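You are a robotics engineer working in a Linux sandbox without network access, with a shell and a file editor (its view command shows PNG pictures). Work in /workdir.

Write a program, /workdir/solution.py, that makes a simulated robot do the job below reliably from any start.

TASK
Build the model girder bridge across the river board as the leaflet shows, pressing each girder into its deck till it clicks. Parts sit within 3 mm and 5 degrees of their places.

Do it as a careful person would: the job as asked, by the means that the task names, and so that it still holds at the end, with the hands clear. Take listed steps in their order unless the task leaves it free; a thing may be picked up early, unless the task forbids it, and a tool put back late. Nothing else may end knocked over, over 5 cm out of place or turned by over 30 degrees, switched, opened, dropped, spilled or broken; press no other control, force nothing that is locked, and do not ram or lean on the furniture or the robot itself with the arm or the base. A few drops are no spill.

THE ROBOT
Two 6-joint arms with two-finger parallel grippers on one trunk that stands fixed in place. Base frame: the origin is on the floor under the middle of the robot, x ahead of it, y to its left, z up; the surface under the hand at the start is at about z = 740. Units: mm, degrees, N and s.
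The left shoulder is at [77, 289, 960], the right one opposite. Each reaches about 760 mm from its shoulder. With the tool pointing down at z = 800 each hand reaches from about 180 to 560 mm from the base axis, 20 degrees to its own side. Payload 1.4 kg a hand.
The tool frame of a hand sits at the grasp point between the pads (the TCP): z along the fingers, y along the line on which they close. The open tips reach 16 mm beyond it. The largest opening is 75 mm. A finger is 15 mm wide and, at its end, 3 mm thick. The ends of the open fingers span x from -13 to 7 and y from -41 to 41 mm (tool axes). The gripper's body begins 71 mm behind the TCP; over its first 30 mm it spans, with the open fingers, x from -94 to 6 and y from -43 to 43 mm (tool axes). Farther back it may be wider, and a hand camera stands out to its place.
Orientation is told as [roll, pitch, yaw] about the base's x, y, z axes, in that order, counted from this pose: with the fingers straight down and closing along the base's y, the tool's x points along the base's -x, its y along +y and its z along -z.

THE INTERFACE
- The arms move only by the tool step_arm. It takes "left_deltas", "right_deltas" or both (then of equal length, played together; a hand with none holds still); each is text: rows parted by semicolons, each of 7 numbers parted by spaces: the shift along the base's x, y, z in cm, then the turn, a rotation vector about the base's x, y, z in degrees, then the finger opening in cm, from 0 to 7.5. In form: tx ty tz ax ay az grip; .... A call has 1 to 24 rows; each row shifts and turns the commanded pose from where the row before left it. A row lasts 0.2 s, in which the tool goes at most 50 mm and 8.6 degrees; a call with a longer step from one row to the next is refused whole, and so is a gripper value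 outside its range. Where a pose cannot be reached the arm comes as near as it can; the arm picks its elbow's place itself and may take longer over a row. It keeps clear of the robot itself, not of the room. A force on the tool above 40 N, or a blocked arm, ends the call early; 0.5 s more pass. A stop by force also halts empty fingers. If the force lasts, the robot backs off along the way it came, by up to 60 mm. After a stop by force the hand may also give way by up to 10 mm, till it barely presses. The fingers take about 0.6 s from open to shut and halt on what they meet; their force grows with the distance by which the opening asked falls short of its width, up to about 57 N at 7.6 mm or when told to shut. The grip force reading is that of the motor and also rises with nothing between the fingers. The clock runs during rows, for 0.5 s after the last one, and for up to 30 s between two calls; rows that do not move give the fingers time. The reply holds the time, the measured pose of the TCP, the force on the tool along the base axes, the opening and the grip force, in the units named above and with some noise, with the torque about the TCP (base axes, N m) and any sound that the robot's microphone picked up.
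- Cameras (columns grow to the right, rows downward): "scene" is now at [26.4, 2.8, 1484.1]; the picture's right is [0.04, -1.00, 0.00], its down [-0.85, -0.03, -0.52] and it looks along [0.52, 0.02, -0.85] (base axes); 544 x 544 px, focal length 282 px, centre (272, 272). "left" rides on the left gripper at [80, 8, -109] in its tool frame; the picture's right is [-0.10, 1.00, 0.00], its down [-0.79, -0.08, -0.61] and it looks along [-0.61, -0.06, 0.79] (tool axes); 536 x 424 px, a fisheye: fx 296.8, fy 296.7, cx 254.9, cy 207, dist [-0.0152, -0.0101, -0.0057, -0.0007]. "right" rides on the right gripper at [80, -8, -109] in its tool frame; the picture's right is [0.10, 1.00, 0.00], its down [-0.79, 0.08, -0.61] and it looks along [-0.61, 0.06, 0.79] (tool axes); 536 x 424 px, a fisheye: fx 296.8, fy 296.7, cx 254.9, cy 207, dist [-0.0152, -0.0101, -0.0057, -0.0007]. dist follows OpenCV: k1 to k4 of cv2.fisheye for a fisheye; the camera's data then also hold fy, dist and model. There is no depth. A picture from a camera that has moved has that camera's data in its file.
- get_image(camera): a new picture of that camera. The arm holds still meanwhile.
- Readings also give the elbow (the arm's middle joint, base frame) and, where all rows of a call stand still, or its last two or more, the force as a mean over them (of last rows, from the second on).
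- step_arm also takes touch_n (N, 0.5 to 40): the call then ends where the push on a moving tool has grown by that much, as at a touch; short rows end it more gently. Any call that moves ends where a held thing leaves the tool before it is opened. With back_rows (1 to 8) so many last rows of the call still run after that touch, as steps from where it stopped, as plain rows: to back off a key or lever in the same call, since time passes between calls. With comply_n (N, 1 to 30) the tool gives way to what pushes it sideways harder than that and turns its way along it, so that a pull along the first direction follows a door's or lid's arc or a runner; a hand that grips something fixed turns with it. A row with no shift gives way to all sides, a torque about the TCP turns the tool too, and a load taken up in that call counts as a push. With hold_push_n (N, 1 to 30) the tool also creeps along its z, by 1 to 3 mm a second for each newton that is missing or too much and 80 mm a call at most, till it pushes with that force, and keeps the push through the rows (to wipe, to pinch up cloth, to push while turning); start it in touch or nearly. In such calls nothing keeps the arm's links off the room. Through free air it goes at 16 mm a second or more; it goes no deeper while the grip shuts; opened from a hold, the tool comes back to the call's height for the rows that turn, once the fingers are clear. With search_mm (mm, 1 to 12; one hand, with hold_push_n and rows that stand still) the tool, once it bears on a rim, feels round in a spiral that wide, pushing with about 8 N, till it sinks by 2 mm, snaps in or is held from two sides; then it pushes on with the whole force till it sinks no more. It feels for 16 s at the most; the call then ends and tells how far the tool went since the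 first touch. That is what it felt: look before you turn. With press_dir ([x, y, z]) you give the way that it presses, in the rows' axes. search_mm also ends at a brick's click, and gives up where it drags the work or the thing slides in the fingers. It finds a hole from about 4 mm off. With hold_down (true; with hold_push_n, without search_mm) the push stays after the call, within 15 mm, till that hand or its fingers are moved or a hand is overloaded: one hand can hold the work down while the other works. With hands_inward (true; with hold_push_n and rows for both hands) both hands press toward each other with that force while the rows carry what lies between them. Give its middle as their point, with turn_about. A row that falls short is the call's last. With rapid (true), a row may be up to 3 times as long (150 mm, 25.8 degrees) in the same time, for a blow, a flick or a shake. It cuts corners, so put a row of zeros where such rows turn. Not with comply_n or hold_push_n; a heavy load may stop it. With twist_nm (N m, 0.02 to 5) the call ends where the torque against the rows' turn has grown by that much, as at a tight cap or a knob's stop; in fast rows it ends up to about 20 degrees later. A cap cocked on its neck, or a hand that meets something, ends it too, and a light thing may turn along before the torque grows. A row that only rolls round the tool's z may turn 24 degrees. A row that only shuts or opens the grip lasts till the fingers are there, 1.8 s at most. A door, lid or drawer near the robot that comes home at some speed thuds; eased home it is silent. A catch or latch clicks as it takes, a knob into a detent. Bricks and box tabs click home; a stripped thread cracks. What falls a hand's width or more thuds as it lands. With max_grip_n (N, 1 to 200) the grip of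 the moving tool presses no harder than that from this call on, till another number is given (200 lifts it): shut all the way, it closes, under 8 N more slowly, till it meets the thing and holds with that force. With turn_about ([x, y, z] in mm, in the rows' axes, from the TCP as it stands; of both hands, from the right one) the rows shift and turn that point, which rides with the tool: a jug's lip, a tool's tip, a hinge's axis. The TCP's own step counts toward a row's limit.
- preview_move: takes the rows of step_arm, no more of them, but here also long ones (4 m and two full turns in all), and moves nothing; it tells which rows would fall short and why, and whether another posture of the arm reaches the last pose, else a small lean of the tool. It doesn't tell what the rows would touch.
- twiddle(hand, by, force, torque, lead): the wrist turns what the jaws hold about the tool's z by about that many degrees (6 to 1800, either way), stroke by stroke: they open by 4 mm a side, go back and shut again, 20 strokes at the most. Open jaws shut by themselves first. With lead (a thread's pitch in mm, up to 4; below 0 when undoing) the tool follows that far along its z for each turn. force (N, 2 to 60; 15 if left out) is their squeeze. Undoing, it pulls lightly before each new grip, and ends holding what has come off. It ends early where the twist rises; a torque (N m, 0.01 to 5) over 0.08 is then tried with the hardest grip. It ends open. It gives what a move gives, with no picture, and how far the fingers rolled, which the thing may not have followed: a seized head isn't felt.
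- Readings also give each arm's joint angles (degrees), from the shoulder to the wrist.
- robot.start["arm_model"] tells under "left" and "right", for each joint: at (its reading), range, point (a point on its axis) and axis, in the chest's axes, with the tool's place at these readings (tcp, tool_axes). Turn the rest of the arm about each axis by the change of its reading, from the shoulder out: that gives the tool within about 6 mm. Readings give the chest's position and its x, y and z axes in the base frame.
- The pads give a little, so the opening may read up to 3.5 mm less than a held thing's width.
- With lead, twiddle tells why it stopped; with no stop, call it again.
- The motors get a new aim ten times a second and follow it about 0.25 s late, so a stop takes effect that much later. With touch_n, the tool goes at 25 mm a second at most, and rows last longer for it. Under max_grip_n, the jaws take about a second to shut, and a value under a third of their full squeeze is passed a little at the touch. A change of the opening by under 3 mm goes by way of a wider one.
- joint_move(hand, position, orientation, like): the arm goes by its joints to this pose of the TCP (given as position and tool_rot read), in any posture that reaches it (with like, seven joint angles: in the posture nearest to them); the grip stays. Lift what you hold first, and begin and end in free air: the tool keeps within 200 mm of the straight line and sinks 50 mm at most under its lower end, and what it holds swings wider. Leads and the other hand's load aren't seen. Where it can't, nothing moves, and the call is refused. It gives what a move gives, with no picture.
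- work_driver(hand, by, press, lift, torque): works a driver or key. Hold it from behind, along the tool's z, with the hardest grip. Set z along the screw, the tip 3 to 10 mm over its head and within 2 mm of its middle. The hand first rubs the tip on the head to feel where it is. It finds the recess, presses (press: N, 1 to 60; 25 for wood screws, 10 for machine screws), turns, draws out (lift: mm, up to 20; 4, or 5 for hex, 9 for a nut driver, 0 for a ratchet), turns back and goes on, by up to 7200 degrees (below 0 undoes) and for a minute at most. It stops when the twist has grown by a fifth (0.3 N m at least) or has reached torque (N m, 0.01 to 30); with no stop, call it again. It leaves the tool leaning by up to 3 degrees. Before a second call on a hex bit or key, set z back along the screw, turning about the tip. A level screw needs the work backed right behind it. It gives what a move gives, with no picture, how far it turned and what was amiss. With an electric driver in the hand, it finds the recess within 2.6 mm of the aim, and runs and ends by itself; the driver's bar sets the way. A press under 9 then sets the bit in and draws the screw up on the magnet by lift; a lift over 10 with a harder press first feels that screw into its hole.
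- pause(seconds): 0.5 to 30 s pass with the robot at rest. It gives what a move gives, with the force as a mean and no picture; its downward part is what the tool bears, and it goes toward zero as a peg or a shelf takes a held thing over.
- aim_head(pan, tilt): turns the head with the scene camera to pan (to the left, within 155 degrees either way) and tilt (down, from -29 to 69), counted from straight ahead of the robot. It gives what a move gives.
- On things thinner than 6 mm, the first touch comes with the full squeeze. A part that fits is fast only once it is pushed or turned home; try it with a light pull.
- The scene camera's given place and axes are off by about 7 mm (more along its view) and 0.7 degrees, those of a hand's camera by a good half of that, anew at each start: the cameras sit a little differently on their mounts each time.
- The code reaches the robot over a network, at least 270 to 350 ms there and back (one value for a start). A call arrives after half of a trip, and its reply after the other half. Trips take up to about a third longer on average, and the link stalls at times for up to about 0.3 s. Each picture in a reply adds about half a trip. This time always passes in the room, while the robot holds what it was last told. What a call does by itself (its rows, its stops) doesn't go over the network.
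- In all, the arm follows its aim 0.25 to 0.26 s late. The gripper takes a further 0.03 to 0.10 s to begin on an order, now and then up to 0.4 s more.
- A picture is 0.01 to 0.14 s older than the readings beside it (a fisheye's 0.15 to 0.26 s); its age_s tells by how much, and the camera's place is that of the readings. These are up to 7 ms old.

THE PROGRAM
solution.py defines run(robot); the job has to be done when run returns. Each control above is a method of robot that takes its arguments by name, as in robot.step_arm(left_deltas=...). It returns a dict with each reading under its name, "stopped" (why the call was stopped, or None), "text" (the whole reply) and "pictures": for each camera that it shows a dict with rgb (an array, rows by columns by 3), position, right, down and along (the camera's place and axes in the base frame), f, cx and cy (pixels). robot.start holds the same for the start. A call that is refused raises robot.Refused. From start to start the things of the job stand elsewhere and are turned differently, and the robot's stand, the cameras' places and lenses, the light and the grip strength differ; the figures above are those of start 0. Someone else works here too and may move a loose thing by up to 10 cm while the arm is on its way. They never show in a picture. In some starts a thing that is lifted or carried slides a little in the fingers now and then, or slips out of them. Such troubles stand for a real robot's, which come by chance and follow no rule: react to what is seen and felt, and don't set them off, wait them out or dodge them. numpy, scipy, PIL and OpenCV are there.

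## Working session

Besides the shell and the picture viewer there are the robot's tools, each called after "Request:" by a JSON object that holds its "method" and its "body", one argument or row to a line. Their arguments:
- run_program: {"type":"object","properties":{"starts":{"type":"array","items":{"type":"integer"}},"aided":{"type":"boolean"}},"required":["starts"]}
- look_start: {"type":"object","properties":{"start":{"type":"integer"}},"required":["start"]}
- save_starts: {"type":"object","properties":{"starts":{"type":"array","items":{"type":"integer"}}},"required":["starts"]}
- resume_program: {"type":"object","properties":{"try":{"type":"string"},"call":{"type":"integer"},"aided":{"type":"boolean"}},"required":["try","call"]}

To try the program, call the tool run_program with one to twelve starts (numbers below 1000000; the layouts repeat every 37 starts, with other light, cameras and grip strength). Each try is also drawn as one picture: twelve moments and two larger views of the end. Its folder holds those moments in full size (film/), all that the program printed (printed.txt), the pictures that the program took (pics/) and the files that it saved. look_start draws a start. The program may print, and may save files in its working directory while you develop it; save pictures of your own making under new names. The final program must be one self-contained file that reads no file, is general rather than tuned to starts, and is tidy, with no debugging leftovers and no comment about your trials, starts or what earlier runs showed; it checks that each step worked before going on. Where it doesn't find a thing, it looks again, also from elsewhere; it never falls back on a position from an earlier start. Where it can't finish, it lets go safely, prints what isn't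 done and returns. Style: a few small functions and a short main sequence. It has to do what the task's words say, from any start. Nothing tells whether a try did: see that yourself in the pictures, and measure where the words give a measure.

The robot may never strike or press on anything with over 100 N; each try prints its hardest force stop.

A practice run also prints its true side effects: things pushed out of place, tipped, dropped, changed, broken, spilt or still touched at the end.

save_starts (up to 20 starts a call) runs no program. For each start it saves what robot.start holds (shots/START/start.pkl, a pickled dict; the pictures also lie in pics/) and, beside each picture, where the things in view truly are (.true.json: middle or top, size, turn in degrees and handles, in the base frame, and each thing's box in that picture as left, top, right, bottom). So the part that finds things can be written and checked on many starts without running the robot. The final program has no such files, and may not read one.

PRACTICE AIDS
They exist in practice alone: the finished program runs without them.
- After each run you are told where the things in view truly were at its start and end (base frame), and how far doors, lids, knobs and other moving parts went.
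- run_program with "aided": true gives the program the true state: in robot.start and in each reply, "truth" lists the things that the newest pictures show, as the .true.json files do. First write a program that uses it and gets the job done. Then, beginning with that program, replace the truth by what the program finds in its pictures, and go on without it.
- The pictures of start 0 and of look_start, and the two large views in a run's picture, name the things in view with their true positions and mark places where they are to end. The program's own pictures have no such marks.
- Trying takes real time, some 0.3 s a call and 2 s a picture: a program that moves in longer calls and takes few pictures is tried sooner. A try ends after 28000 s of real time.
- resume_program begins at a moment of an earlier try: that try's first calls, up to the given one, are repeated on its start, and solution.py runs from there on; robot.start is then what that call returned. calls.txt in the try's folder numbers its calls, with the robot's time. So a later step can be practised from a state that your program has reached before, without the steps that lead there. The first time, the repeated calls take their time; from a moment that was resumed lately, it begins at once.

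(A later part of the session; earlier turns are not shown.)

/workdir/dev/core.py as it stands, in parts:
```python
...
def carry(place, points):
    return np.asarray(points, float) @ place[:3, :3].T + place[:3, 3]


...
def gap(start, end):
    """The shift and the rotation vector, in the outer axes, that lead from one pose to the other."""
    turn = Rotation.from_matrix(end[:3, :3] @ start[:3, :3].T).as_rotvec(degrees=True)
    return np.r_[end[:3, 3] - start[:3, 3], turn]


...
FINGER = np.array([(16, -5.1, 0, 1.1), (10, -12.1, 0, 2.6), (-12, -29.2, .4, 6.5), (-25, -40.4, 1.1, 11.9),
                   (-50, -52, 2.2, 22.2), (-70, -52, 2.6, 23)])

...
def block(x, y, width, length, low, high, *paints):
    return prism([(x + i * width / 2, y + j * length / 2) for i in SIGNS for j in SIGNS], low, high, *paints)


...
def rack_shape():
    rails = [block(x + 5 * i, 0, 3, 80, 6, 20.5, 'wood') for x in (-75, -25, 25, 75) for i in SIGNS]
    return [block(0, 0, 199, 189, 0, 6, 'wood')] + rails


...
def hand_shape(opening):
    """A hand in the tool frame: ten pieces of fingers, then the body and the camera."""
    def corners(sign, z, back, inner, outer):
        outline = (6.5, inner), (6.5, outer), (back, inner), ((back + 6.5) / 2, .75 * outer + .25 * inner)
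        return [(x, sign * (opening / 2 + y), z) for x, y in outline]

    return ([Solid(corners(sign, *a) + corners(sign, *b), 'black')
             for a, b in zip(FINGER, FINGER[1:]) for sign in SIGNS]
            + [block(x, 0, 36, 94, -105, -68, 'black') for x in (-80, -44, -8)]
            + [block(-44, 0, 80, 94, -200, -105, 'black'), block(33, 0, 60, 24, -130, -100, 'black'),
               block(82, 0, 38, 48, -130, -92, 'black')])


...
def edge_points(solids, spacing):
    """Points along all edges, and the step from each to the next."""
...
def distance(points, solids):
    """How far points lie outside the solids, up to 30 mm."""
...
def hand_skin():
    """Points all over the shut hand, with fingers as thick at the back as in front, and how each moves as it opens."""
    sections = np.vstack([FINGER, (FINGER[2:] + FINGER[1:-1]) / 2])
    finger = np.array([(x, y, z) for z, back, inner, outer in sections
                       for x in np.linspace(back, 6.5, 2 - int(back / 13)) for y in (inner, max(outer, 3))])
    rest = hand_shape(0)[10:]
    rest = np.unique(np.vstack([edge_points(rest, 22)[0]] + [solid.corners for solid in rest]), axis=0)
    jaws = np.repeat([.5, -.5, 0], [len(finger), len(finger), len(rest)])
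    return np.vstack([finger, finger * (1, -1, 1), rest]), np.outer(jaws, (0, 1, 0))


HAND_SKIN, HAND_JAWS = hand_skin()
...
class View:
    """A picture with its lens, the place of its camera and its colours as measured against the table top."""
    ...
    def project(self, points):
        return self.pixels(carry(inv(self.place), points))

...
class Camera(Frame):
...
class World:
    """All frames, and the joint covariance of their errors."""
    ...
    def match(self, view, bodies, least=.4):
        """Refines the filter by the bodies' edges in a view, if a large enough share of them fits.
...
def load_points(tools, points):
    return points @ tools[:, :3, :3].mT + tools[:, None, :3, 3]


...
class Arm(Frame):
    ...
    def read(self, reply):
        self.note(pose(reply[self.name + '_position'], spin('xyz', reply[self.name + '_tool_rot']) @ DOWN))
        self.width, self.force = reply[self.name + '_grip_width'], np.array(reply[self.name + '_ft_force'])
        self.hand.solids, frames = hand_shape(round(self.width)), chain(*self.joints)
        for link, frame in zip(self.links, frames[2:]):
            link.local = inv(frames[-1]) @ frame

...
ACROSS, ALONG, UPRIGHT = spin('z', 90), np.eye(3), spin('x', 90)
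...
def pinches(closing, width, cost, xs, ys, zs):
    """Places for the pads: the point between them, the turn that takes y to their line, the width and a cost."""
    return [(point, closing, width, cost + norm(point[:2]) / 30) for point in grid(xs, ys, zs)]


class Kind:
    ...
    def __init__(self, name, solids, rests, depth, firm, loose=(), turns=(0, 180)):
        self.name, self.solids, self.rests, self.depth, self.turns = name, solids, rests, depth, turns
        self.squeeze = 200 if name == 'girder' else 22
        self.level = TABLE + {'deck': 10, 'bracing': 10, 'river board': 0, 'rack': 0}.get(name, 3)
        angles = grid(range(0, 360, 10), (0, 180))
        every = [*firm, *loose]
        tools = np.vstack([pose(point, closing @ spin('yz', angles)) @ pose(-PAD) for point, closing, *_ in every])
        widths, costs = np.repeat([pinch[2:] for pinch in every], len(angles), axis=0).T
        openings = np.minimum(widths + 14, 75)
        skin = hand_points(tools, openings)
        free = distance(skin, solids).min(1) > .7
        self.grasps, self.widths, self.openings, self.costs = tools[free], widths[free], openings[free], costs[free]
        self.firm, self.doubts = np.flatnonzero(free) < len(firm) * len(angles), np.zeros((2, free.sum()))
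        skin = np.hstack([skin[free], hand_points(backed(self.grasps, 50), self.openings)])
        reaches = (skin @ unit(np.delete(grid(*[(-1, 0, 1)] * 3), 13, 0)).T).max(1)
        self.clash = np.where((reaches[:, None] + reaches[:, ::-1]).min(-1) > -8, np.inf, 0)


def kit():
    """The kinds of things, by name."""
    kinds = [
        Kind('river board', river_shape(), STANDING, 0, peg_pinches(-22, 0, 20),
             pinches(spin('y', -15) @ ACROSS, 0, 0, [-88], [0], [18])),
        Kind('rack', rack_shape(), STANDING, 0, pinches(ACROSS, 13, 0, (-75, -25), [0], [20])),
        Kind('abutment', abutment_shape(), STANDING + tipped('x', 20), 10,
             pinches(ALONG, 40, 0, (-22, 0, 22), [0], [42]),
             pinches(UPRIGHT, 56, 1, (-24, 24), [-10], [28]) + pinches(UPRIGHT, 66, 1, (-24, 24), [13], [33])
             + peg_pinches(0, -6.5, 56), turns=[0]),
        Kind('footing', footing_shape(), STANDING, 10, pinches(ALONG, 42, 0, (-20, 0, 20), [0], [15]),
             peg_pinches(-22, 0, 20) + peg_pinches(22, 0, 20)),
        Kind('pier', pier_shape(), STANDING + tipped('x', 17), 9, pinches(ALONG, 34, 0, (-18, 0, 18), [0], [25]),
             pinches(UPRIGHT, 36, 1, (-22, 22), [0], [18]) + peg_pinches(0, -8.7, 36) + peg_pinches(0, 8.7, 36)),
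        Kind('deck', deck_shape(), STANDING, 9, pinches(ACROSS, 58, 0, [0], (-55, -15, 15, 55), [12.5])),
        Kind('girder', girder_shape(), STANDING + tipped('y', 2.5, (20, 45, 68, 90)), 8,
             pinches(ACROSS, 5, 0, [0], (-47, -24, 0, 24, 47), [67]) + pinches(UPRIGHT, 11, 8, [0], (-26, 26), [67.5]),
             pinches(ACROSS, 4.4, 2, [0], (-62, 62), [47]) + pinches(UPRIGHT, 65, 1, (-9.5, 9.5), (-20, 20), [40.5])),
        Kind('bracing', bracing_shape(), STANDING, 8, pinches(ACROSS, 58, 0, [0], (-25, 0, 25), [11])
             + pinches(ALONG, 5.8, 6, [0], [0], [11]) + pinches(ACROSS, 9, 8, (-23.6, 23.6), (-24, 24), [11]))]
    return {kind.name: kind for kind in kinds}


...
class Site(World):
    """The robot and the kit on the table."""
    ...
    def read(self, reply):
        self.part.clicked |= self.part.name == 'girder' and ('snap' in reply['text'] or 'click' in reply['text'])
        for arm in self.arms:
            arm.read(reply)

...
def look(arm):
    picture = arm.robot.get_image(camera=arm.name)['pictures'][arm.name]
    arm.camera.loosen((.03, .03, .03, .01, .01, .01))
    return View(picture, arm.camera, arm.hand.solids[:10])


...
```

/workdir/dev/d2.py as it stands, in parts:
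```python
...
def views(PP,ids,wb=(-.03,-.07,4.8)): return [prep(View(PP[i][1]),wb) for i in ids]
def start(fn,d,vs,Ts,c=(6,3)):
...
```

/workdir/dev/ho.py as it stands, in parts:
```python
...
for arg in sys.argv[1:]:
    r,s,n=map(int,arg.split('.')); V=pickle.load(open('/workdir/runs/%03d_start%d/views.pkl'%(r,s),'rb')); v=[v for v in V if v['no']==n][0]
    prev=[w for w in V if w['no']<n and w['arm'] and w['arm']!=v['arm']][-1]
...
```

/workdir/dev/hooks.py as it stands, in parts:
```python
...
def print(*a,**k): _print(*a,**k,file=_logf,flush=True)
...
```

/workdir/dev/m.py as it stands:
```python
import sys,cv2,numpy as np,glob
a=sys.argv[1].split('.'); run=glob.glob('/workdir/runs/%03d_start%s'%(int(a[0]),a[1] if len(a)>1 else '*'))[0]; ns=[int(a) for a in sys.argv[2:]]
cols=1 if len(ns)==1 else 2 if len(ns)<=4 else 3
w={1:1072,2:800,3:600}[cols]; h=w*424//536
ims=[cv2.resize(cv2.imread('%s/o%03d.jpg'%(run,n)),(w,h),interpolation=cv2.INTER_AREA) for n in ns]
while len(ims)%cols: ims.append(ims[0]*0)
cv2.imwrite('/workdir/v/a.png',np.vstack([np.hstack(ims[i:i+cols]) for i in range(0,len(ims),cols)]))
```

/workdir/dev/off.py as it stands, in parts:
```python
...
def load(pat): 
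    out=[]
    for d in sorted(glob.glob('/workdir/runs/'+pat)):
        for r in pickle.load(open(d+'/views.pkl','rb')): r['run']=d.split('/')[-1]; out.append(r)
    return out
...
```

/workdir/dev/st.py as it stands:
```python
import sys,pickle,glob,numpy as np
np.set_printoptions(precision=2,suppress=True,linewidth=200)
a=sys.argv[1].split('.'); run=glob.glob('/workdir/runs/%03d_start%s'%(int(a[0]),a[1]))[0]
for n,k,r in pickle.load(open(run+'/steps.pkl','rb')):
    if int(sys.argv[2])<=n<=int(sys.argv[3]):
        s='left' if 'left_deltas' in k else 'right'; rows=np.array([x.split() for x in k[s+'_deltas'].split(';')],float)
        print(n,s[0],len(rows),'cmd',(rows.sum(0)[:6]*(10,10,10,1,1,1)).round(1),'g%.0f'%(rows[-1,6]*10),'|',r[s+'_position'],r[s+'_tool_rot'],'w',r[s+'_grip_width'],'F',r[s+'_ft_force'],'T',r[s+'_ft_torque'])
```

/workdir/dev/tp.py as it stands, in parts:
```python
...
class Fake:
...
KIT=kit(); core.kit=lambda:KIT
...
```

View /workdir/v/a.png

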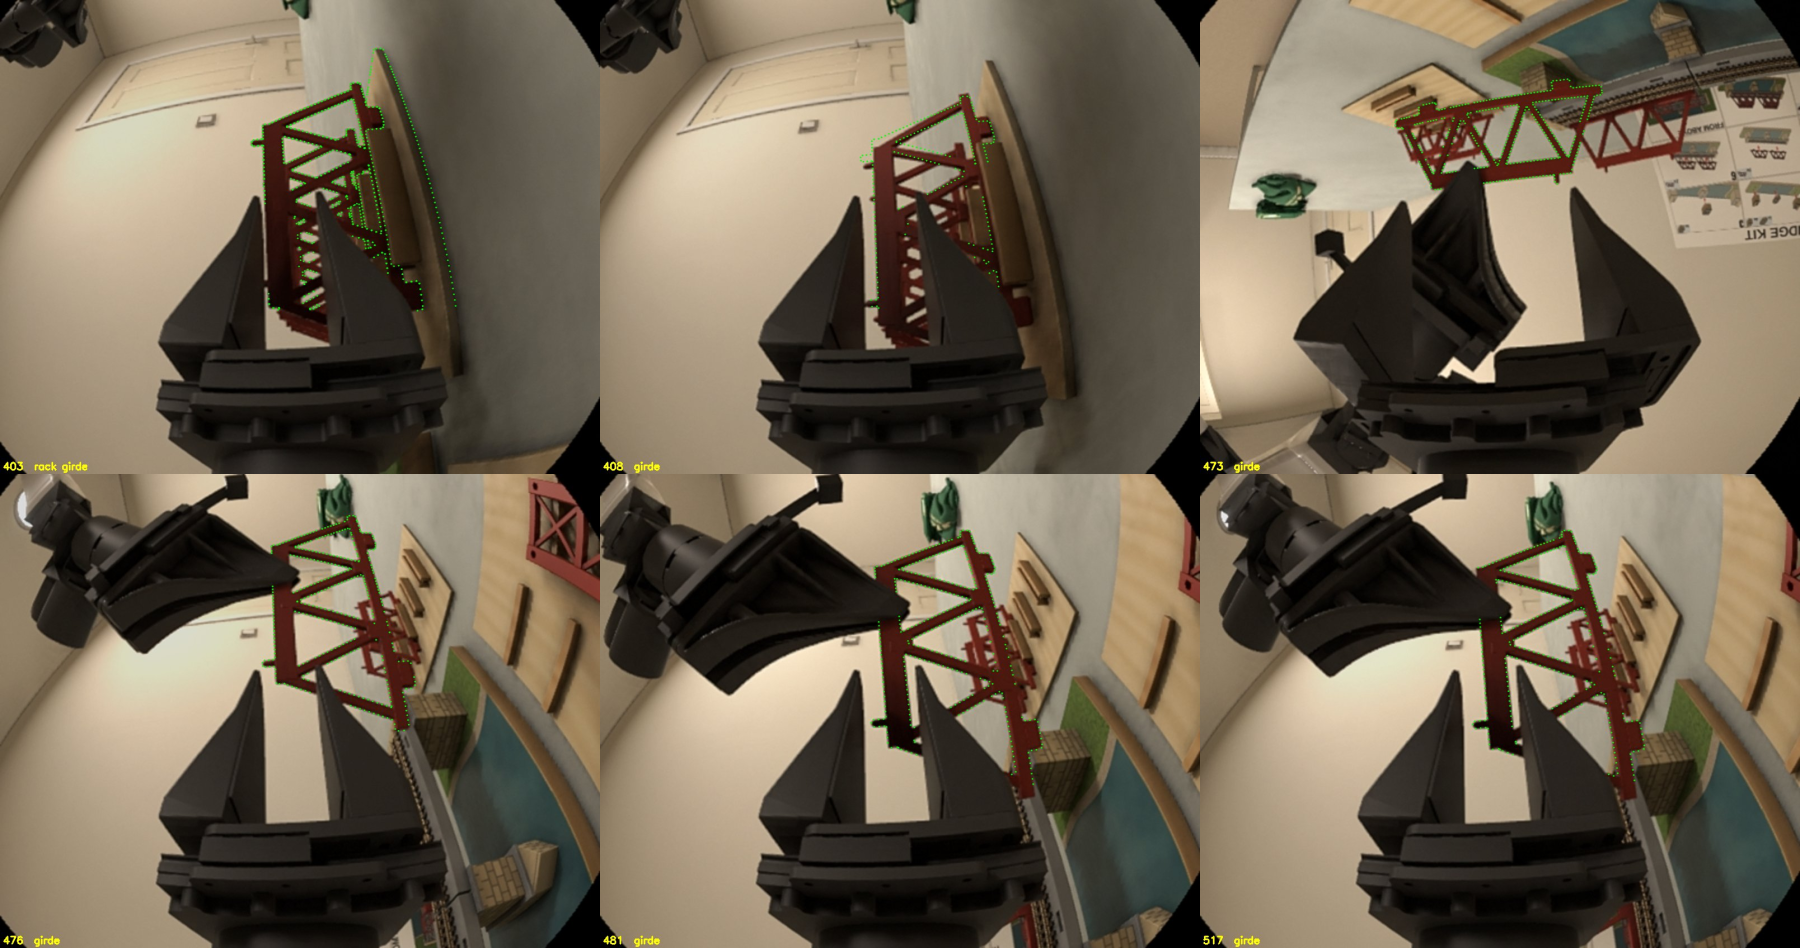

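```bash
cd /workdir; sed -n '366,390p;428,470p;660,700p' runs/024_start1/log.txt | grep -v TEXT | cut -c1-190
```

```text
== install girder [23.5 0 2] call 440 t 730.0 cpu 128
  take girder right 325 12.3 [0 47 67] [0.1 0.5 0.9] [0.1 0.9 -0.5]
  swing left 442 at [270 440 975] miss [1.2 1.6 -1.9 0.6 -0.7 0.1] q [35 5 11 77 0 0]
  swing right 445 at [496.7 -323.7 844.6] miss [-0.8 -2.3 0.5 0.8 0 -0.2] q [-23 61 -17 69 53 57]
  #446 rack ok 0.09/-83 0.07/-97 0.05/-131 0.05/-114 0.04/-103 0.06/-251 0.57/99 0.57/99 0.57/100 d[-3.9 -2.3 -1.4 -0.1 1 -0.2] err[7.4 -4.2 0.4 -0.4]
  #446 girder NO 0.30/0 0.30/0 0.30/0 d[0 0 0 0 0 0] err
Trying again: the girder is not where it was.
   TRUTH [([490.0, -319.0, 787.0], -98.0, 0), ([540.0, -326.0, 787.0], -98.0, 0), ([589.0, -332.0, 787.0], -98.0, 0), ([639.0, -339.0, 787.0], -98.0, 0)]
  swing left 454 at [270 440 975] miss [0.2 -0.4 0.6 0.2 -0.1 0.1] q [35 5 11 76 0 0]
  swing right 457 at [493.2 -320 895.5] miss [2.3 0.8 2.7 0.1 -0.5 0.4] q [-1 26 3 40 -3 -1]
  #458 river board ok 0.52/207 0.52/207 0.52/207 d[-2.9 -0.3 -1 -0.1 0 0.3] err[11.3 -3.5 0.3 -0.9]
  #458 rack ok 0.62/235 0.08/-374 0.09/-365 0.08/-400 0.07/-385 0.06/-348 0.61/234 0.62/236 0.62/236 d[-0.4 0.1 -0.8 0 0.1 -0.2] err[7.2 -4.1 -0.3 -0.6]
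  swing right 460 at [456.9 -311.5 884.2] miss [-0.1 -0.2 -0.4 0.2 0 0] q [0 18 14 35 -3 -1]
  #461 river board ok 0.47/162 0.47/162 0.47/162 d[-0.6 0 -0.4 -0.1 0 0.1] err[11.4 -3.5 0.4 -0.9]
  #461 girder ok 0.62/104 0.62/104 0.62/103 d[-0.2 0 -0.1 0.1 0 0] err[6.9 -2.6 -0.7 -0.4]
   TRUTH [([490.0, -319.0, 787.0], -98.0, 0), ([540.0, -326.0, 787.0], -98.0, 0), ([589.0, -332.0, 787.0], -98.0, 0), ([639.0, -339.0, 787.0], -98.0, 0)]
== install girder [23.5 0 2] call 461 t 774.0 cpu 136
  take girder right 448 21.3 [0 -62 47] [-0.1 -0.9 -0.5] [0.1 0.5 -0.9]
  swing right 463 at [532.7 -420.7 842.6] miss [-1.6 0.7 -2 0.1 0 -0.7] q [-19 56 -37 75 28 -106]
  #464 rack ok 0.09/-311 0.09/-342 0.12/-276 0.15/-236 0.09/-313 0.08/-341 0.60/165 0.60/166 0.60/166 d[-4.1 -1.8 -0.9 -0.4 0.6 0.2] err[7.1 -4.1 -0.3 -0.5]
  #464 girder ok 0.70/23 0.70/24 0.71/24 d[0 0 0 0 0 0] err[6.5 -3 -0.5 -0.5]
  move right 466 calls 2 miss [-0.2 -0.2 0.9 0 0.3 0.1] F [5 -3.3 -1.1] q3 -29
  #467 girder ok 0.54/14 0.48/17 0.47/18 d[0.7 1.9 0.5 0.1 0 0.4] err[7.1 -1.6 -0.5 -0.1]
  move right 469 calls 2 miss [0.2 -0.2 1.1 0 -0.2 0.1] F [2.8 -1.2 0.5] q3 -27
  #470 girder ok 0.49/8 0.49/8 0.49/8 d[-0.5 0 -0.4 0 0.1 0] err[7 -1.6 -0.5 -0.2]
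== install girder [23.5 0 2] call 513 t 870.0 cpu 149
  take girder right 325 12.8 [0 47 67] [0.1 0.5 0.9] [0.1 0.9 -0.5]
  swing left 516 at [270 440 975] miss [0 0.8 -1.1 0.1 0.5 0] q [35 5 11 76 -1 0]
  swing right 519 at [496.3 -323.8 844.1] miss [0.3 -2.3 1.6 1.1 -0.2 -0.5] q [-23 61 -17 69 53 57]
  #520 rack ok 0.17/-152 0.24/-111 0.10/-186 0.08/-124 0.07/-148 0.09/-52 0.62/113 0.62/113 0.62/113 d[-2.8 -0.7 -0.2 0.1 0.7 -0.1] err[6.9 -4.2 -0.2 -0.4]
  #520 girder ok 0.34/1 0.34/1 0.34/1 d[0 0 0 0 0 0] err[6.7 -2.8 -0.4 -0.4]
  move right 522 calls 2 miss [0.2 0.3 0 -0.1 -0.2 0.2] F [5.3 -3.9 -2.6] q3 -13
  #523 girder NO 0.25/-1 0.33/0 0.33/0 d[0 0 0 0 0 0] err
Trying again: the girder is not where it was.
   TRUTH [([490.0, -319.0, 787.0], -98.0, 0), ([569.0, 123.0, 859.0], -86.0, 0), ([589.0, -332.0, 787.0], -98.0, 0), ([639.0, -339.0, 787.0], -98.0, 0)]
  swing left 531 at [270 440 975] miss [0.4 -0.7 -0.5 0.2 -0.2 -0.3] q [35 5 11 76 -1 0]
  swing right 534 at [544.3 -323.4 864.7] miss [1 0.2 1.5 0 -0.3 0.5] q [-1 49 -30 59 -3 -1]
  #535 river board ok 0.63/287 0.63/286 0.63/287 d[-1.8 0.1 0 0 0 0.3] err[11.2 -3.6 0.4 -0.8]
  #535 rack ok 0.07/-307 0.68/254 0.31/-102 0.06/-344 0.06/-278 0.09/-256 0.68/255 0.68/255 0.68/255 d[0.3 -0.1 0.4 -0.1 0 0] err[7.1 -4.2 0.1 -0.5]
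  swing right 537 at [456.9 -311.7 884.7] miss [0.4 0.4 0.6 0.2 -0.4 -0.1] q [0 19 14 35 -3 -1]
  #538 river board ok 0.48/177 0.48/177 0.48/177 d[-1.6 0 -1.1 0 0.1 0.2] err[11.2 -3.6 0.4 -0.8]
  #538 girder ok 0.67/137 0.67/137 0.68/137 d[0.1 0.1 -0.4 0.1 0 0] err[7 -2.8 -0.3 -0.4]
   TRUTH [([490.0, -319.0, 787.0], -98.0, 0), ([569.0, 123.0, 859.0], -86.0, 0), ([589.0, -332.0, 787.0], -98.0, 0), ([639.0, -339.0, 787.0], -98.0, 0)]
== install girder [23.5 0 2] call 538 t 920.6 cpu 157
  take girder right 325 18.6 [0 47 67] [0.1 0.5 0.9] [0.1 0.9 -0.5]
  swing right 541 at [496.5 -323.9 844.5] miss [0.9 0.2 -0.3 0.9 0.3 -0.4] q [-24 61 -18 70 53 57]
  #542 rack ok 0.62/114 0.07/-272 0.07/-224 0.08/-220 0.62/112 0.05/-228 0.62/113 0.62/113 0.62/113 d[-2.3 -0.6 -0.1 0.1 0.6 -0.1] err[7 -4.3 0.1 -0.4]
  #542 girder ok 0.35/1 0.35/2 0.35/2 d[0 0 0 0 0 0] err[6.9 -2.9 -0.1 -0.4]
  move right 544 calls 2 miss [-0.6 0.4 0.5 0 -0.1 -0.1] F [-1.4 -0.2 -0.9] q3 -13
  #545 girder NO 0.28/0 0.36/1 0.39/3 d[0 0 0 0 0 0] err
Trying again: the girder is not where it was.
   TRUTH [([490.0, -319.0, 787.0], -98.0, 0), ([569.0, 123.0, 859.0], -86.0, 0), ([589.0, -332.0, 787.0], -98.0, 0), ([639.0, -339.0, 787.0], -98.0, 0)]
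  swing left 553 at [270 440 975] miss [1.4 0.6 -0.3 0.3 -0.1 -0.1] q [35 5 11 76 -1 0]
  swing right 556 at [544.4 -323.5 864.9] miss [1.5 -0.3 0.8 -0.1 -0.2 0.6] q [-1 49 -30 59 -2 -1]
  #557 river board ok 0.64/292 0.64/293 0.64/292 d[-2.7 0.9 0 0.1 0.1 0.4] err[11.1 -3.7 0.4 -0.8]
  #557 rack ok 0.06/-353 0.08/-301 0.11/-252 0.05/-352 0.09/-293 0.04/-346 0.68/254 0.68/255 0.68/255 d[0.3 0 0.2 -0.1 -0.1 0] err[7.2 -4.4 0.3 -0.4]
  swing right 559 at [456.9 -311.8 884.8] miss [1.1 -0.2 2.5 0.2 -0.3 -0.2] q [0 19 15 34 -3 -1]
  #560 river board ok 0.48/181 0.48/180 0.48/180 d[-1.1 0.3 -0.8 0 0.1 0.1] err[11.1 -3.7 0.4 -0.8]
  #560 girder ok 0.66/134 0.66/135 0.66/135 d[-0.1 0.2 -0.4 0.1 0 0] err[7 -2.9 -0.2 -0.4]
   TRUTH [([490.0, -319.0, 787.0], -98.0, 0), ([569.0, 123.0, 859.0], -86.0, 0), ([589.0, -332.0, 787.0], -98.0, 0), ([639.0, -339.0, 787.0], -98.0, 0)]
== install girder [23.5 0 2] call 560 t 961.6 cpu 164
  take girder left 417 19.2 [0 26 67.5] [-0.3 -0.9 0] [0.9 -0.3 0]
  swing right 562 at [270 -440 975] miss [-0.5 0 -1.2 0.2 0 -0.3] q [-34 2 12 73 -2 -3]
  swing left 565 at [445 -279.7 813.9] miss [-2.1 -0.5 -0.9 -0.5 0 -0.4] q [-64 85 -28 -55 47 -90]
  #566 rack ok 0.20/-139 0.26/-66 0.24/-148 0.24/-130 0.12/-120 0.18/-132 0.62/148 0.62/147 0.62/147 d[2.5 -1.2 4.3 -0.5 0.1 0.1] err[7.4 -4.4 0 -0.4]
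  #566 girder ok 0.64/95 0.65/97 0.64/96 d[0.1 0 0 0 0 0] err[7.2 -3.1 0 -0.4]
  move left 568 calls 2 miss [0.3 0 0.7 0.3 0.1 0] F [-3.8 5.2 3.2] q3 -40
  #569 girder ok 0.59/76 0.59/77 0.59/77 d[0.8 0.1 0.5 0 0 0] err[7.3 -3.1 0 -0.4]
  #782 river board ok 0.47/208 0.47/207 0.47/206 d[0.1 -0.2 0.1 0 0 0] err[11.8 -3.1 0.6 -0.8]
  #782 deck NO 0.27/-9 0.27/-8 d[0 0 0 0 0 0] err
  #782 bracing ok 0.51/11 0.59/16 0.58/15 d[0.2 1.9 0.8 -0.2 0 0.1] err[11.3 -3.5 0.6 -0.7]
   miss 782 [-1.4 -0.5 3 -1.9 -0.1 -0.2] [5.2 1.2 4.8]
   settle 0 False [0.9 0.3]
  #785 river board ok 0.47/224 0.47/221 0.47/222 d[0.2 -0.1 0.1 0 0 0.1] err[11.8 -3.2 0.6 -0.7]
  #786 river board ok 0.37/51 0.37/52 0.36/46 d[-0.8 -2.1 0 -0.2 0 -0.1] err[11.8 -3.3 0.6 -0.7]
  #785 deck NO 0.27/-9 0.27/-8 d[0 0 0 0 0 0] err
  #786 deck ok 0.32/5 0.32/5 d[-0.1 0 0.2 0 0 -0.1] err[12.5 -2.8 1.1 -0.5]
  #785 bracing ok 0.62/54 0.64/55 0.64/56 d[0.1 -0.3 -2.7 1.5 0.3 0] err[12.3 -2.6 1.2 -0.4]
  #786 bracing ok 0.43/39 0.43/40 0.43/40 d[-0.1 -0.6 0.5 0.2 0 0] err[12.3 -2.8 1.4 -0.4]
   miss 786 [1 2.5 13.7 2.1 0.2 0.1] [2.3 0.1 1.7]
  move left 787 calls 1 miss [0.4 -0.2 2.9 -0.6 -0.4 -0.1] F [-4.5 -0.9 -1.2] q3 -31
  move left 788 calls 1 miss [-0.8 0.2 -0.2 -0.2 0 -0.1] F [3.2 -0.2 0.7] q3 -31
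  move left 789 calls 1 miss [0.2 0.3 0.5 0.4 0 -0.2] F [6 1.2 -0.1] q3 -29
  #791 river board ok 0.45/178 0.45/181 0.45/184 d[0.4 -0.1 0.2 0 0 0] err[11.9 -3.4 0.6 -0.7]
  #791 deck NO 0.25/-15 0.25/-13 d[0 0 0 0 0 0] err
  #791 bracing ok 0.60/19 0.60/19 0.61/19 d[0.2 0.5 0 0.2 0 0] err[11.5 -4.2 1.2 -0.7]
   miss 791 [-0.2 -0.8 1.6 -0.8 -0.1 -0.2] [-1.7 0.3 0.6]
   settle 1 True [0.6 0.7]
  #796 river board ok 0.47/226 0.47/226 0.47/226 d[0.1 -0.1 0 0 0 0] err[12 -3.5 0.6 -0.7]
  #796 deck NO 0.26/-10 0.27/-8 d[0 0 0 0 0 0] err
  #796 bracing ok 0.66/34 0.66/35 0.66/35 d[0 0 0 0 0 0.1] err[11.8 -3.2 0.9 -0.8]
   miss 796 [-1 -0.7 1.2 -0.1 0.1 -0.3] [-6.1 -0.4 -1.5]
  take rack right 53 1.3 [-25 0 20] [0.1 0.9 0.3] [0.1 0.3 -0.9]
  swing left 798 at [270 440 975] miss [-0.7 1.9 -2.2 0.7 -0.3 0.5] q [35 5 10 77 -1 0]
  swing right 801 at [457 -347.5 815] miss [-0.4 -0.1 -1.4 0.6 -0.1 0.1] q [-20 39 7 47 16 75]
  #802 rack ok 0.66/59 0.82/102 0.59/32 0.66/58 0.82/101 0.57/30 0.82/101 0.82/102 0.82/102 d[-1.3 -0.3 -1.3 0 0.1 0] err[6.4 -3.6 0 -0.6]
  move right 803 calls 1 miss [-0.3 0.2 0.8 0.2 -0.1 0] F [-3.1 1.6 1.5] q3 9
  #804 rack ok 0.83/105 0.83/105 0.83/106 d[-0.3 2.4 -0.1 0.2 0 0.4] err[6.4 -3.5 0 -0.6]
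  move right 805 calls 1 miss [0 -0.5 -0.1 -0.2 -0.1 0] F [-2.4 0.2 1.6] q3 10
  #806 rack ok 0.83/109 0.83/109 0.83/109 d[0.2 0.3 -0.1 0 -0.1 0] err[6.4 -3.4 0 -0.6]
  move right 807 calls 1 miss [-0.2 0.5 0.3 -0.2 -0.2 0] F [-1.2 0.7 1.5] q3 10
Trying again: the fingers missed the rack.
   TRUTH [([479.0, -331.0, 751.0], -98.0, 0)]
Traceback (most recent call last):
  File "solution.py", line 1647, in run
    try: (globals().get('trial') or _run)(robot)
         ~~~~~~~~~~~~~~~~~~~~~~~~~~~~~~~~^^^^^^^
  File "solution.py", line 1563, in run
    build(site)
```

```bash
cd /workdir; python dev/st.py 024.1 807 809; python dev/st.py 024.1 598 606;  python dev/m.py 024.1 446 523 464 470 806 782
```

```text
807 r 2 cmd [ 0.1 -0.2 -0.1 -0.2 -0.1  0. ] g27 | [448.5, -326.2, 763.5] [2.1, 17.3, -94.0] w 26.4 F [-1.2, 0.7, 1.5] T [-0.04, 0.03, 0.05]
808 r 5 cmd [0. 0. 0. 0. 0. 0.] g0 | [448.8, -326.3, 762.6] [2.4, 17.3, -94.0] w 16.1 F [-4.1, 0.5, 0.2] T [-0.05, 0.0, -0.06]
598 l 8 cmd [-48.4  -0.9 -22.1  -8.9   7.8  -1.8] g27 | [257.9, 437.6, 976.2] [-0.6, 2.0, 35.6] w 27.0 F [1.8, 2.7, 1.4] T [0.01, 0.01, 0.02]
600 r 16 cmd [  80.8 -233.  -188.9  -29.2   26.9   52.7] g27 | [542.8, -332.8, 817.9] [-3.1, -8.5, 85.2] w 27.0 F [-6.5, 1.3, -0.8] T [0.01, -0.05, -0.03]
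602 r 4 cmd [ -2.4   3.8 -27.4  -0.3   0.5   0.2] g27 | [540.6, -330.0, 791.4] [-2.4, -8.4, 85.4] w 27.0 F [-0.7, -0.7, 1.2] T [0.02, 0.01, -0.03]
604 r 3 cmd [  0.7   7.3 -22.8  -0.2  -0.3   0.2] g27 | [540.9, -322.1, 768.6] [-2.5, -8.5, 85.8] w 27.0 F [0.0, 0.0, 2.3] T [-0.06, 0.03, -0.01]
606 r 2 cmd [ 0.1 -0.7 -0.2 -0.3 -0.1 -0.2] g27 | [540.9, -322.4, 768.2] [-2.6, -8.1, 85.9] w 27.0 F [-1.1, -0.2, 1.5] T [0.06, -0.01, 0.0]
```

View /workdir/v/a.png

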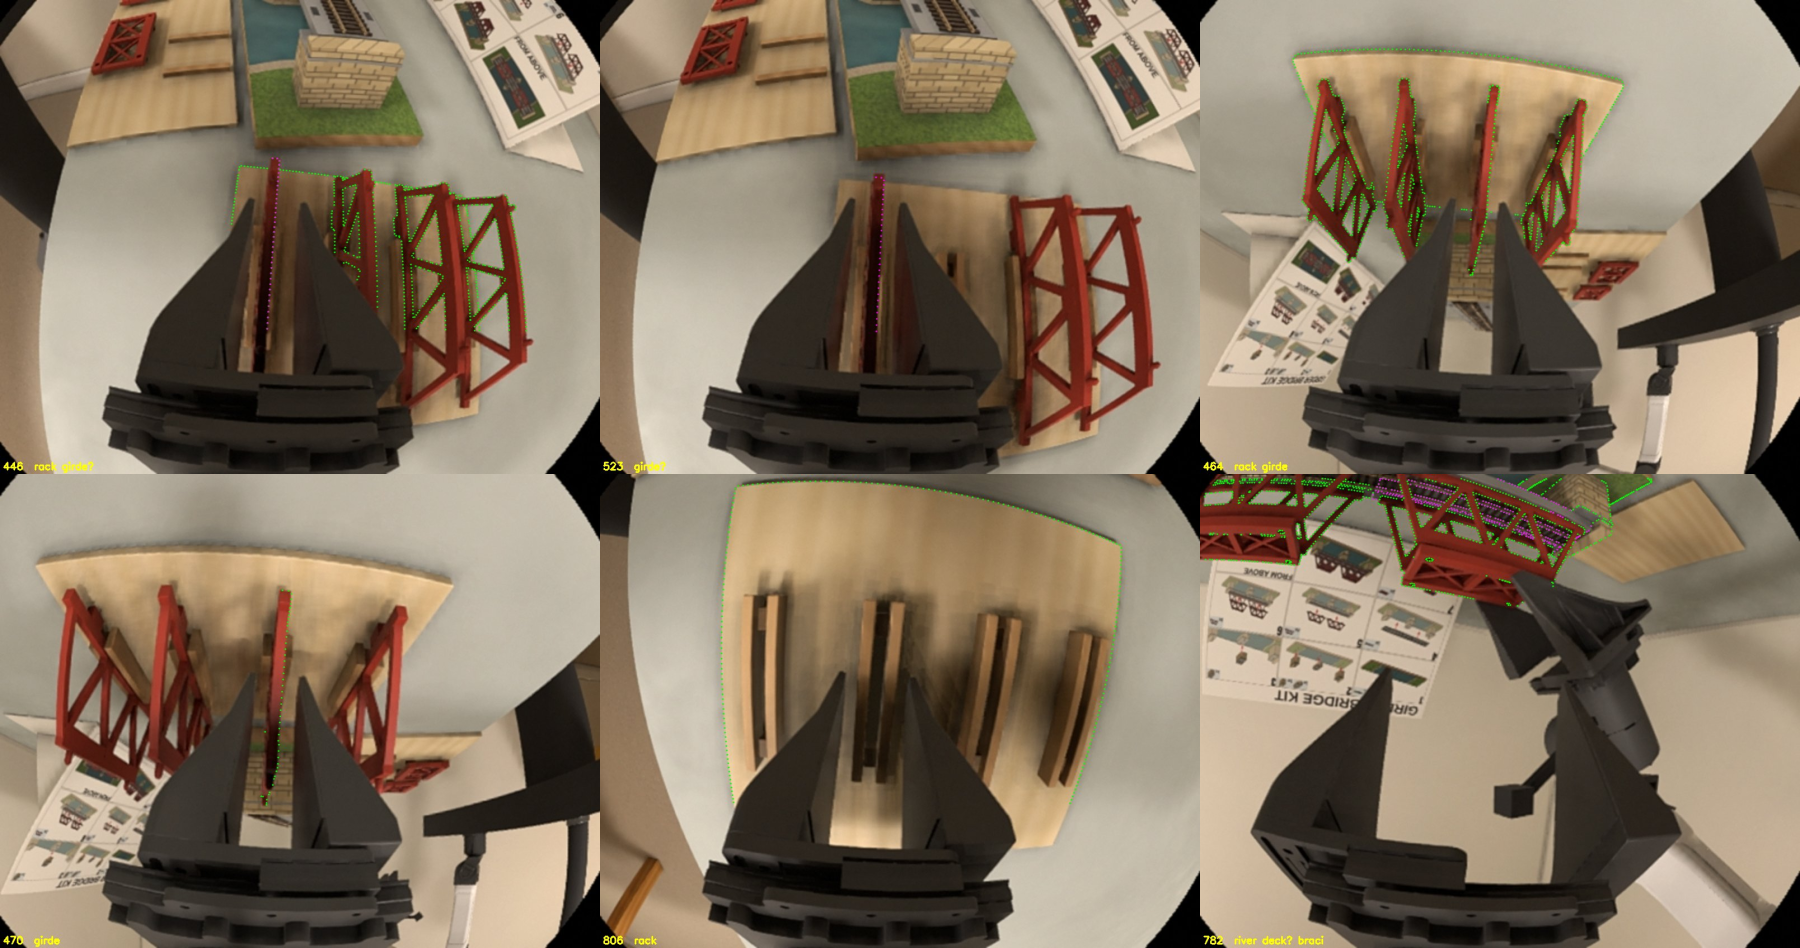

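```bash
cd /workdir; cat > dev/hp.py <<'E'
"""other hand warped onto a plane of its tool frame: hp.py RUN.START.NO:y=VALUE or :x=VALUE"""
from tp import *
ims=[]
for arg in sys.argv[1:]:
    a,pl=arg.split(':'); r,s,n=map(int,a.split('.')); V=pickle.load(open('/workdir/runs/%03d_start%d/views.pkl'%(r,s),'rb')); v=[v for v in V if v['no']==n][0]
    pic=dict(v['picture'],rgb=cv2.imdecode(v['picture']['rgb'],1))
    W=World(); cam=Camera(W,None,v['place'],np.zeros(6)); cam.tint=v['tint']; view=View(pic,cam)
    H=[P for k,P in v['bodies'] if k=='hand'][int(v['arm']=='right')]; val=float(pl[2:])
    u,w=np.meshgrid(np.arange(-120,110,.29),np.arange(-190,30,.29))
    P=np.dstack([u,0*u+val,w] if pl[0]=='y' else [0*u+val,u,w])
    im=cv2.remap(pic['rgb'],*view.project(carry(H,P.reshape(-1,3))).reshape(*u.shape,2).astype('f4').transpose(2,0,1),cv2.INTER_CUBIC)
    im=(255*(im/255.)**.5).astype('u1').copy()
    for x in range(-120,110,10):
        for z in range(-190,30,10):
            cv2.circle(im,(int((x+120)/.29),int((z+190)/.29)),3 if x%50==0 and z%50==0 else 1,(255,0,0) if x==0 or z==0 else (0,255,0),-1)
    cv2.putText(im,arg+' '+str(carry(inv(H),v['place'][:3,3]).round()),(5,20),0,.6,(0,0,255),2); ims.append(im)
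while len(ims)%2: ims.append(ims[0]*0)
cv2.imwrite('/workdir/v/a.png',np.vstack([np.hstack(ims[i:i+2]) for i in range(0,len(ims),2)])[...,::-1])
E
cd dev; python hp.py 24.26.476:y=2.5 24.26.481:y=2.5 23.4.248:y=-29 24.24.503:y=2.5
```

```text
(no output)
```

View /workdir/v/a.png

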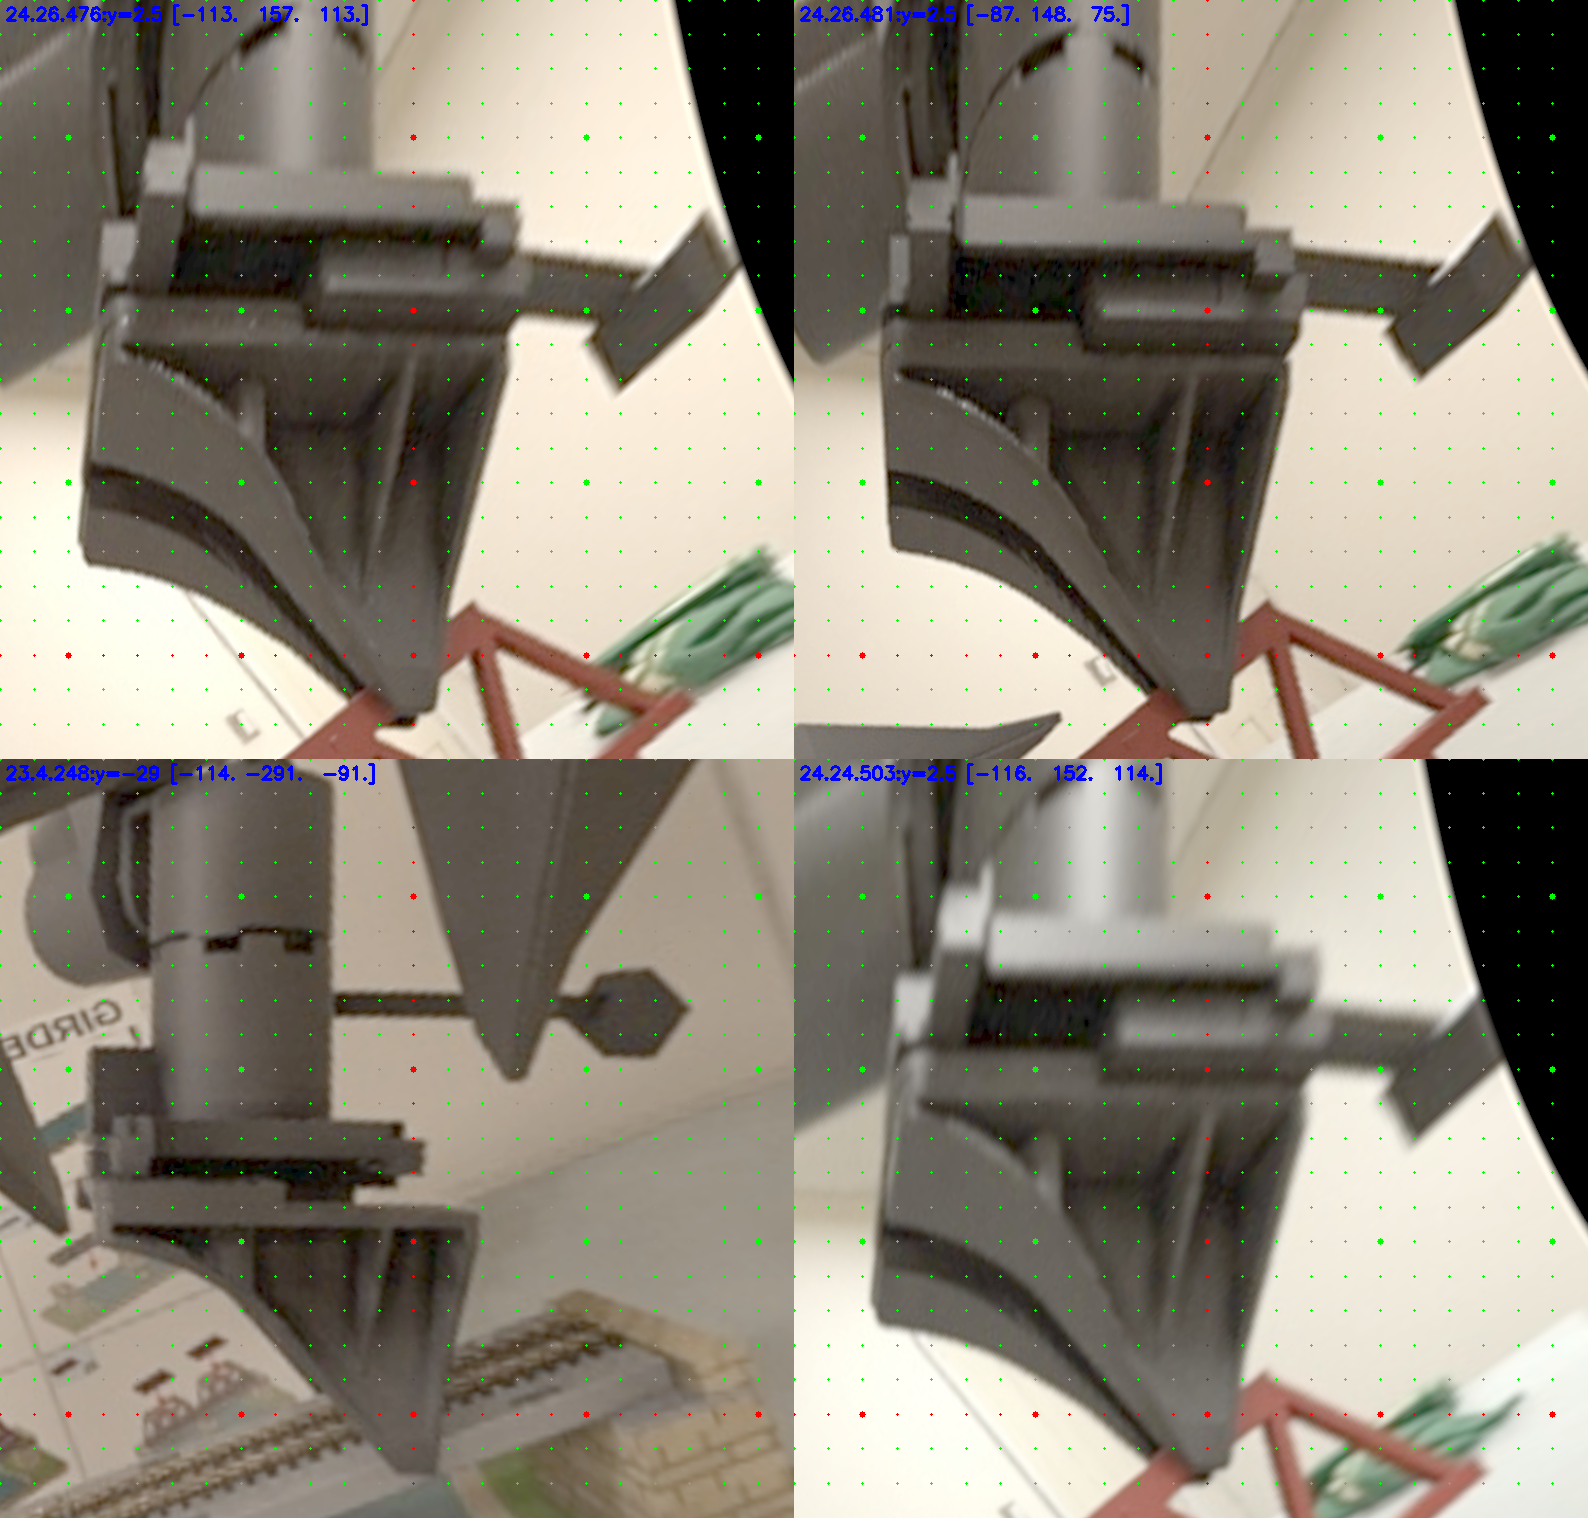

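```bash
cd /workdir; cp -r src dev/src_024; python - <<'E'
def sub(p,a,b):
    s=open(p).read(); assert s.count(a)==1,(p,a,s.count(a)); open(p,'w').write(s.replace(a,b))
p='src/20_shapes.py'
sub(p,"""                   (-50, -52, 2.2, 22.2), (-70, -52, 2.6, 23)])""","""                   (-44, -60, 1.9, 19.7), (-54, -94, 2.3, 22.4), (-70, -94, 2.6, 23)])""")
sub(p,"""    \"\"\"A hand in the tool frame: ten pieces of fingers, then the body and the camera.\"\"\"
    def corners(sign, z, back, inner, outer):
        outline = (6.5, inner), (6.5, outer), (back, inner), ((back + 6.5) / 2, .75 * outer + .25 * inner)
        return [(x, sign * (opening / 2 + y), z) for x, y in outline]
""","""    \"\"\"A hand in the tool frame: twelve pieces of fingers, then the body and the camera.\"\"\"
    def corners(sign, z, back, inner, outer):
        return [(x, sign * (opening / 2 + y), z) for x in (back, 6.5) for y in (inner, outer)]
""")
sub(p,"""block(x + 5 * i, 0, 3, 80, 6, 20.5, 'wood')""","""block(x + 5.6 * i, 0, 5, 80, 6, 20.5, 'wood')""")
sub(p,"""    \"\"\"Points all over the shut hand, with fingers as thick at the back as in front, and how each moves as it opens.\"\"\"
    sections = np.vstack([FINGER, (FINGER[2:] + FINGER[1:-1]) / 2])
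""","""    \"\"\"Points all over the shut hand, and how each moves as it opens.\"\"\"
    sections = np.vstack([FINGER, (FINGER[2:5] + FINGER[1:4]) / 2])
""")
sub(p,"rest = hand_shape(0)[10:]","rest = hand_shape(0)[12:]")
sub('src/50_arms.py',"hand_shape(0)[10:]","hand_shape(0)[12:]")
sub('src/65_seeing.py',"arm.hand.solids[:10]","arm.hand.solids[:12]")
p='src/60_site.py'
sub(p,"""        free = distance(skin, solids).min(1) > .7
""","""        free, points = distance(skin, solids).min(1) > .7, edge_points(solids, 5)[0]
        for opening in set(openings):
            some = free & (openings == opening)
            free[some] = distance(load_points(inv(tools[some]), points), hand_shape(opening)).min(1, initial=30) > 2.5
""")
sub(p,"pinches(ACROSS, 13, 0, (-75, -25)","pinches(ACROSS, 16.5, 0, (-75, -25)")
E
./build.sh dev; cd dev; cat > hc.py <<'E'
import sys,importlib,time
from tp import *
for k in KIT.values(): print(k.name,len(k.grasps),k.firm.sum(),'clash %.2f'%(k.clash>0).mean())
print(len(HAND_SKIN))
for n in range(0,12):
    site=Site(Fake(n)); o=[]
    for arm in site.arms:
        site.match(View(site.robot.start['pictures'][arm.name], arm.camera), [arm.hand], .2); o+=['%.2f'%site.support.mean(),len(site.support),gap(arm.bracket,arm.camera.local)]
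    print(n,*o)
E
python hc.py; mkdir -p /tmp/old; cat src_024/*.py > /tmp/old/core.py; cp tp.py hc.py /tmp/old; cd /tmp/old; python hc.py
```

```text
river board 134 128 clash 0.99
rack 52 52 clash 1.00
abutment 422 216 clash 0.96
footing 550 198 clash 0.96
pier 534 216 clash 0.98
deck 206 206 clash 0.80
girder 504 258 clash 0.83
bracing 206 206 clash 0.95
372
0 0.77 100 [-2.4  4.8  2.9 -0.1 -0.3 -0.3] 0.74 111 [-3.2  0.6 -2.5  0.1 -0.1 -0.1]
1 0.81 92 [-2.8  3.8  7.2 -0.   0.2 -0.2] 0.76 106 [-4.7 -2.2  0.1 -0.1  0.   0.1]
2 0.79 105 [ 1.8  1.9 -4.6 -0.  -0.2 -0.2] 0.81 92 [ 2.4 -2.3  3.2 -0.4  0.3  0.3]
3 0.75 106 [-7.   0.4 -2.7 -0.  -0.5  0. ] 0.78 92 [-6.6 -1.7 10.1 -0.2 -0.1  0.2]
4 0.78 107 [ 3.3  0.3 -7.3  0.1 -0.  -0.2] 0.80 96 [-1.2 -3.5  4.8  0.1  0.1  0. ]
5 0.78 105 [-7.7  2.7  3.4 -0.4 -0.3 -0. ] 0.75 106 [-1.7 -0.3 -6.7 -0.3 -0.1  0.2]
6 0.80 100 [ 1.8  3.9 -1.1 -0.1  0.  -0.2] 0.79 104 [-9.9  1.1  5.1  0.  -0.  -0.1]
7 0.77 101 [-0.6 -3.2 -1.4 -0.   0.   0.1] 0.81 101 [ 5.6  3.8 -5.5  0.1 -0.1 -0.1]
8 0.78 106 [-5.5  0.8  0.1  0.1 -0.1 -0.2] 0.77 106 [-0.5  1.2 -3.8 -0.2 -0.2  0.2]
9 0.72 102 [-3.4  3.6  0.4 -0.6 -0.1  0.1] 0.81 96 [ 2.7 -0.4  0.4 -0.   0.1  0. ]
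10 0.79 84 [ 4.  -2.1  6.5  0.1  0.   0.1] 0.77 96 [-1.1 -3.6  3.8 -0.2  0.1  0.2]
11 0.72 113 [-8.8  0.5  0.3 -0.2 -0.1  0.1] 0.80 99 [ 2.4  1.1 -0.9 -0.1 -0.  -0. ]
river board 141 131 clash 0.99
rack 60 60 clash 1.00
abutment 456 216 clash 0.95
footing 592 216 clash 0.96
pier 646 216 clash 0.98
deck 246 246 clash 0.82
girder 762 422 clash 0.88
bracing 350 350 clash 0.94
348
0 0.77 101 [-2.1  4.7  3.  -0.2 -0.4 -0.3] 0.77 110 [-3.1  0.8 -2.4  0.1 -0.2 -0. ]
1 0.81 93 [-2.6  3.7  7.3 -0.1  0.1 -0.2] 0.79 106 [-4.6 -2.2  0.2 -0.2 -0.   0.1]
2 0.80 106 [ 1.9  1.9 -4.4 -0.  -0.3 -0.2] 0.82 93 [ 2.6 -2.2  3.3 -0.3  0.2  0.3]
3 0.77 109 [-7.   0.3 -2.6 -0.1 -0.6  0. ] 0.78 94 [-6.4 -1.6 10.2 -0.2 -0.2  0.2]
4 0.80 107 [ 3.5  0.3 -7.1  0.1 -0.1 -0.2] 0.81 96 [-1.  -3.4  4.9  0.1  0.1  0. ]
5 0.80 106 [-7.5  2.6  3.5 -0.4 -0.4 -0. ] 0.77 108 [-1.5 -0.4 -6.6 -0.3 -0.2  0.2]
6 0.81 101 [ 2.   3.9 -1.  -0.1 -0.1 -0.2] 0.80 106 [-9.8  1.2  5.2  0.1 -0.1 -0.1]
7 0.79 102 [-0.4 -3.2 -1.3 -0.1 -0.1  0.1] 0.82 102 [ 5.9  3.9 -5.3  0.1 -0.2 -0.1]
8 0.79 107 [-5.4  0.8  0.2  0.1 -0.1 -0.2] 0.79 107 [-0.4  1.2 -3.7 -0.2 -0.2  0.2]
9 0.74 104 [-3.2  3.5  0.4 -0.6 -0.2  0.1] 0.82 98 [ 2.9 -0.3  0.5 -0.   0.   0. ]
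10 0.79 84 [ 4.1 -2.1  6.6  0.1  0.   0.1] 0.77 97 [-1.  -3.5  3.9 -0.2 -0.   0.3]
11 0.75 114 [-8.8  0.4  0.4 -0.2 -0.1  0.1] 0.81 100 [ 2.6  1.2 -0.8 -0.1 -0.1 -0. ]
```

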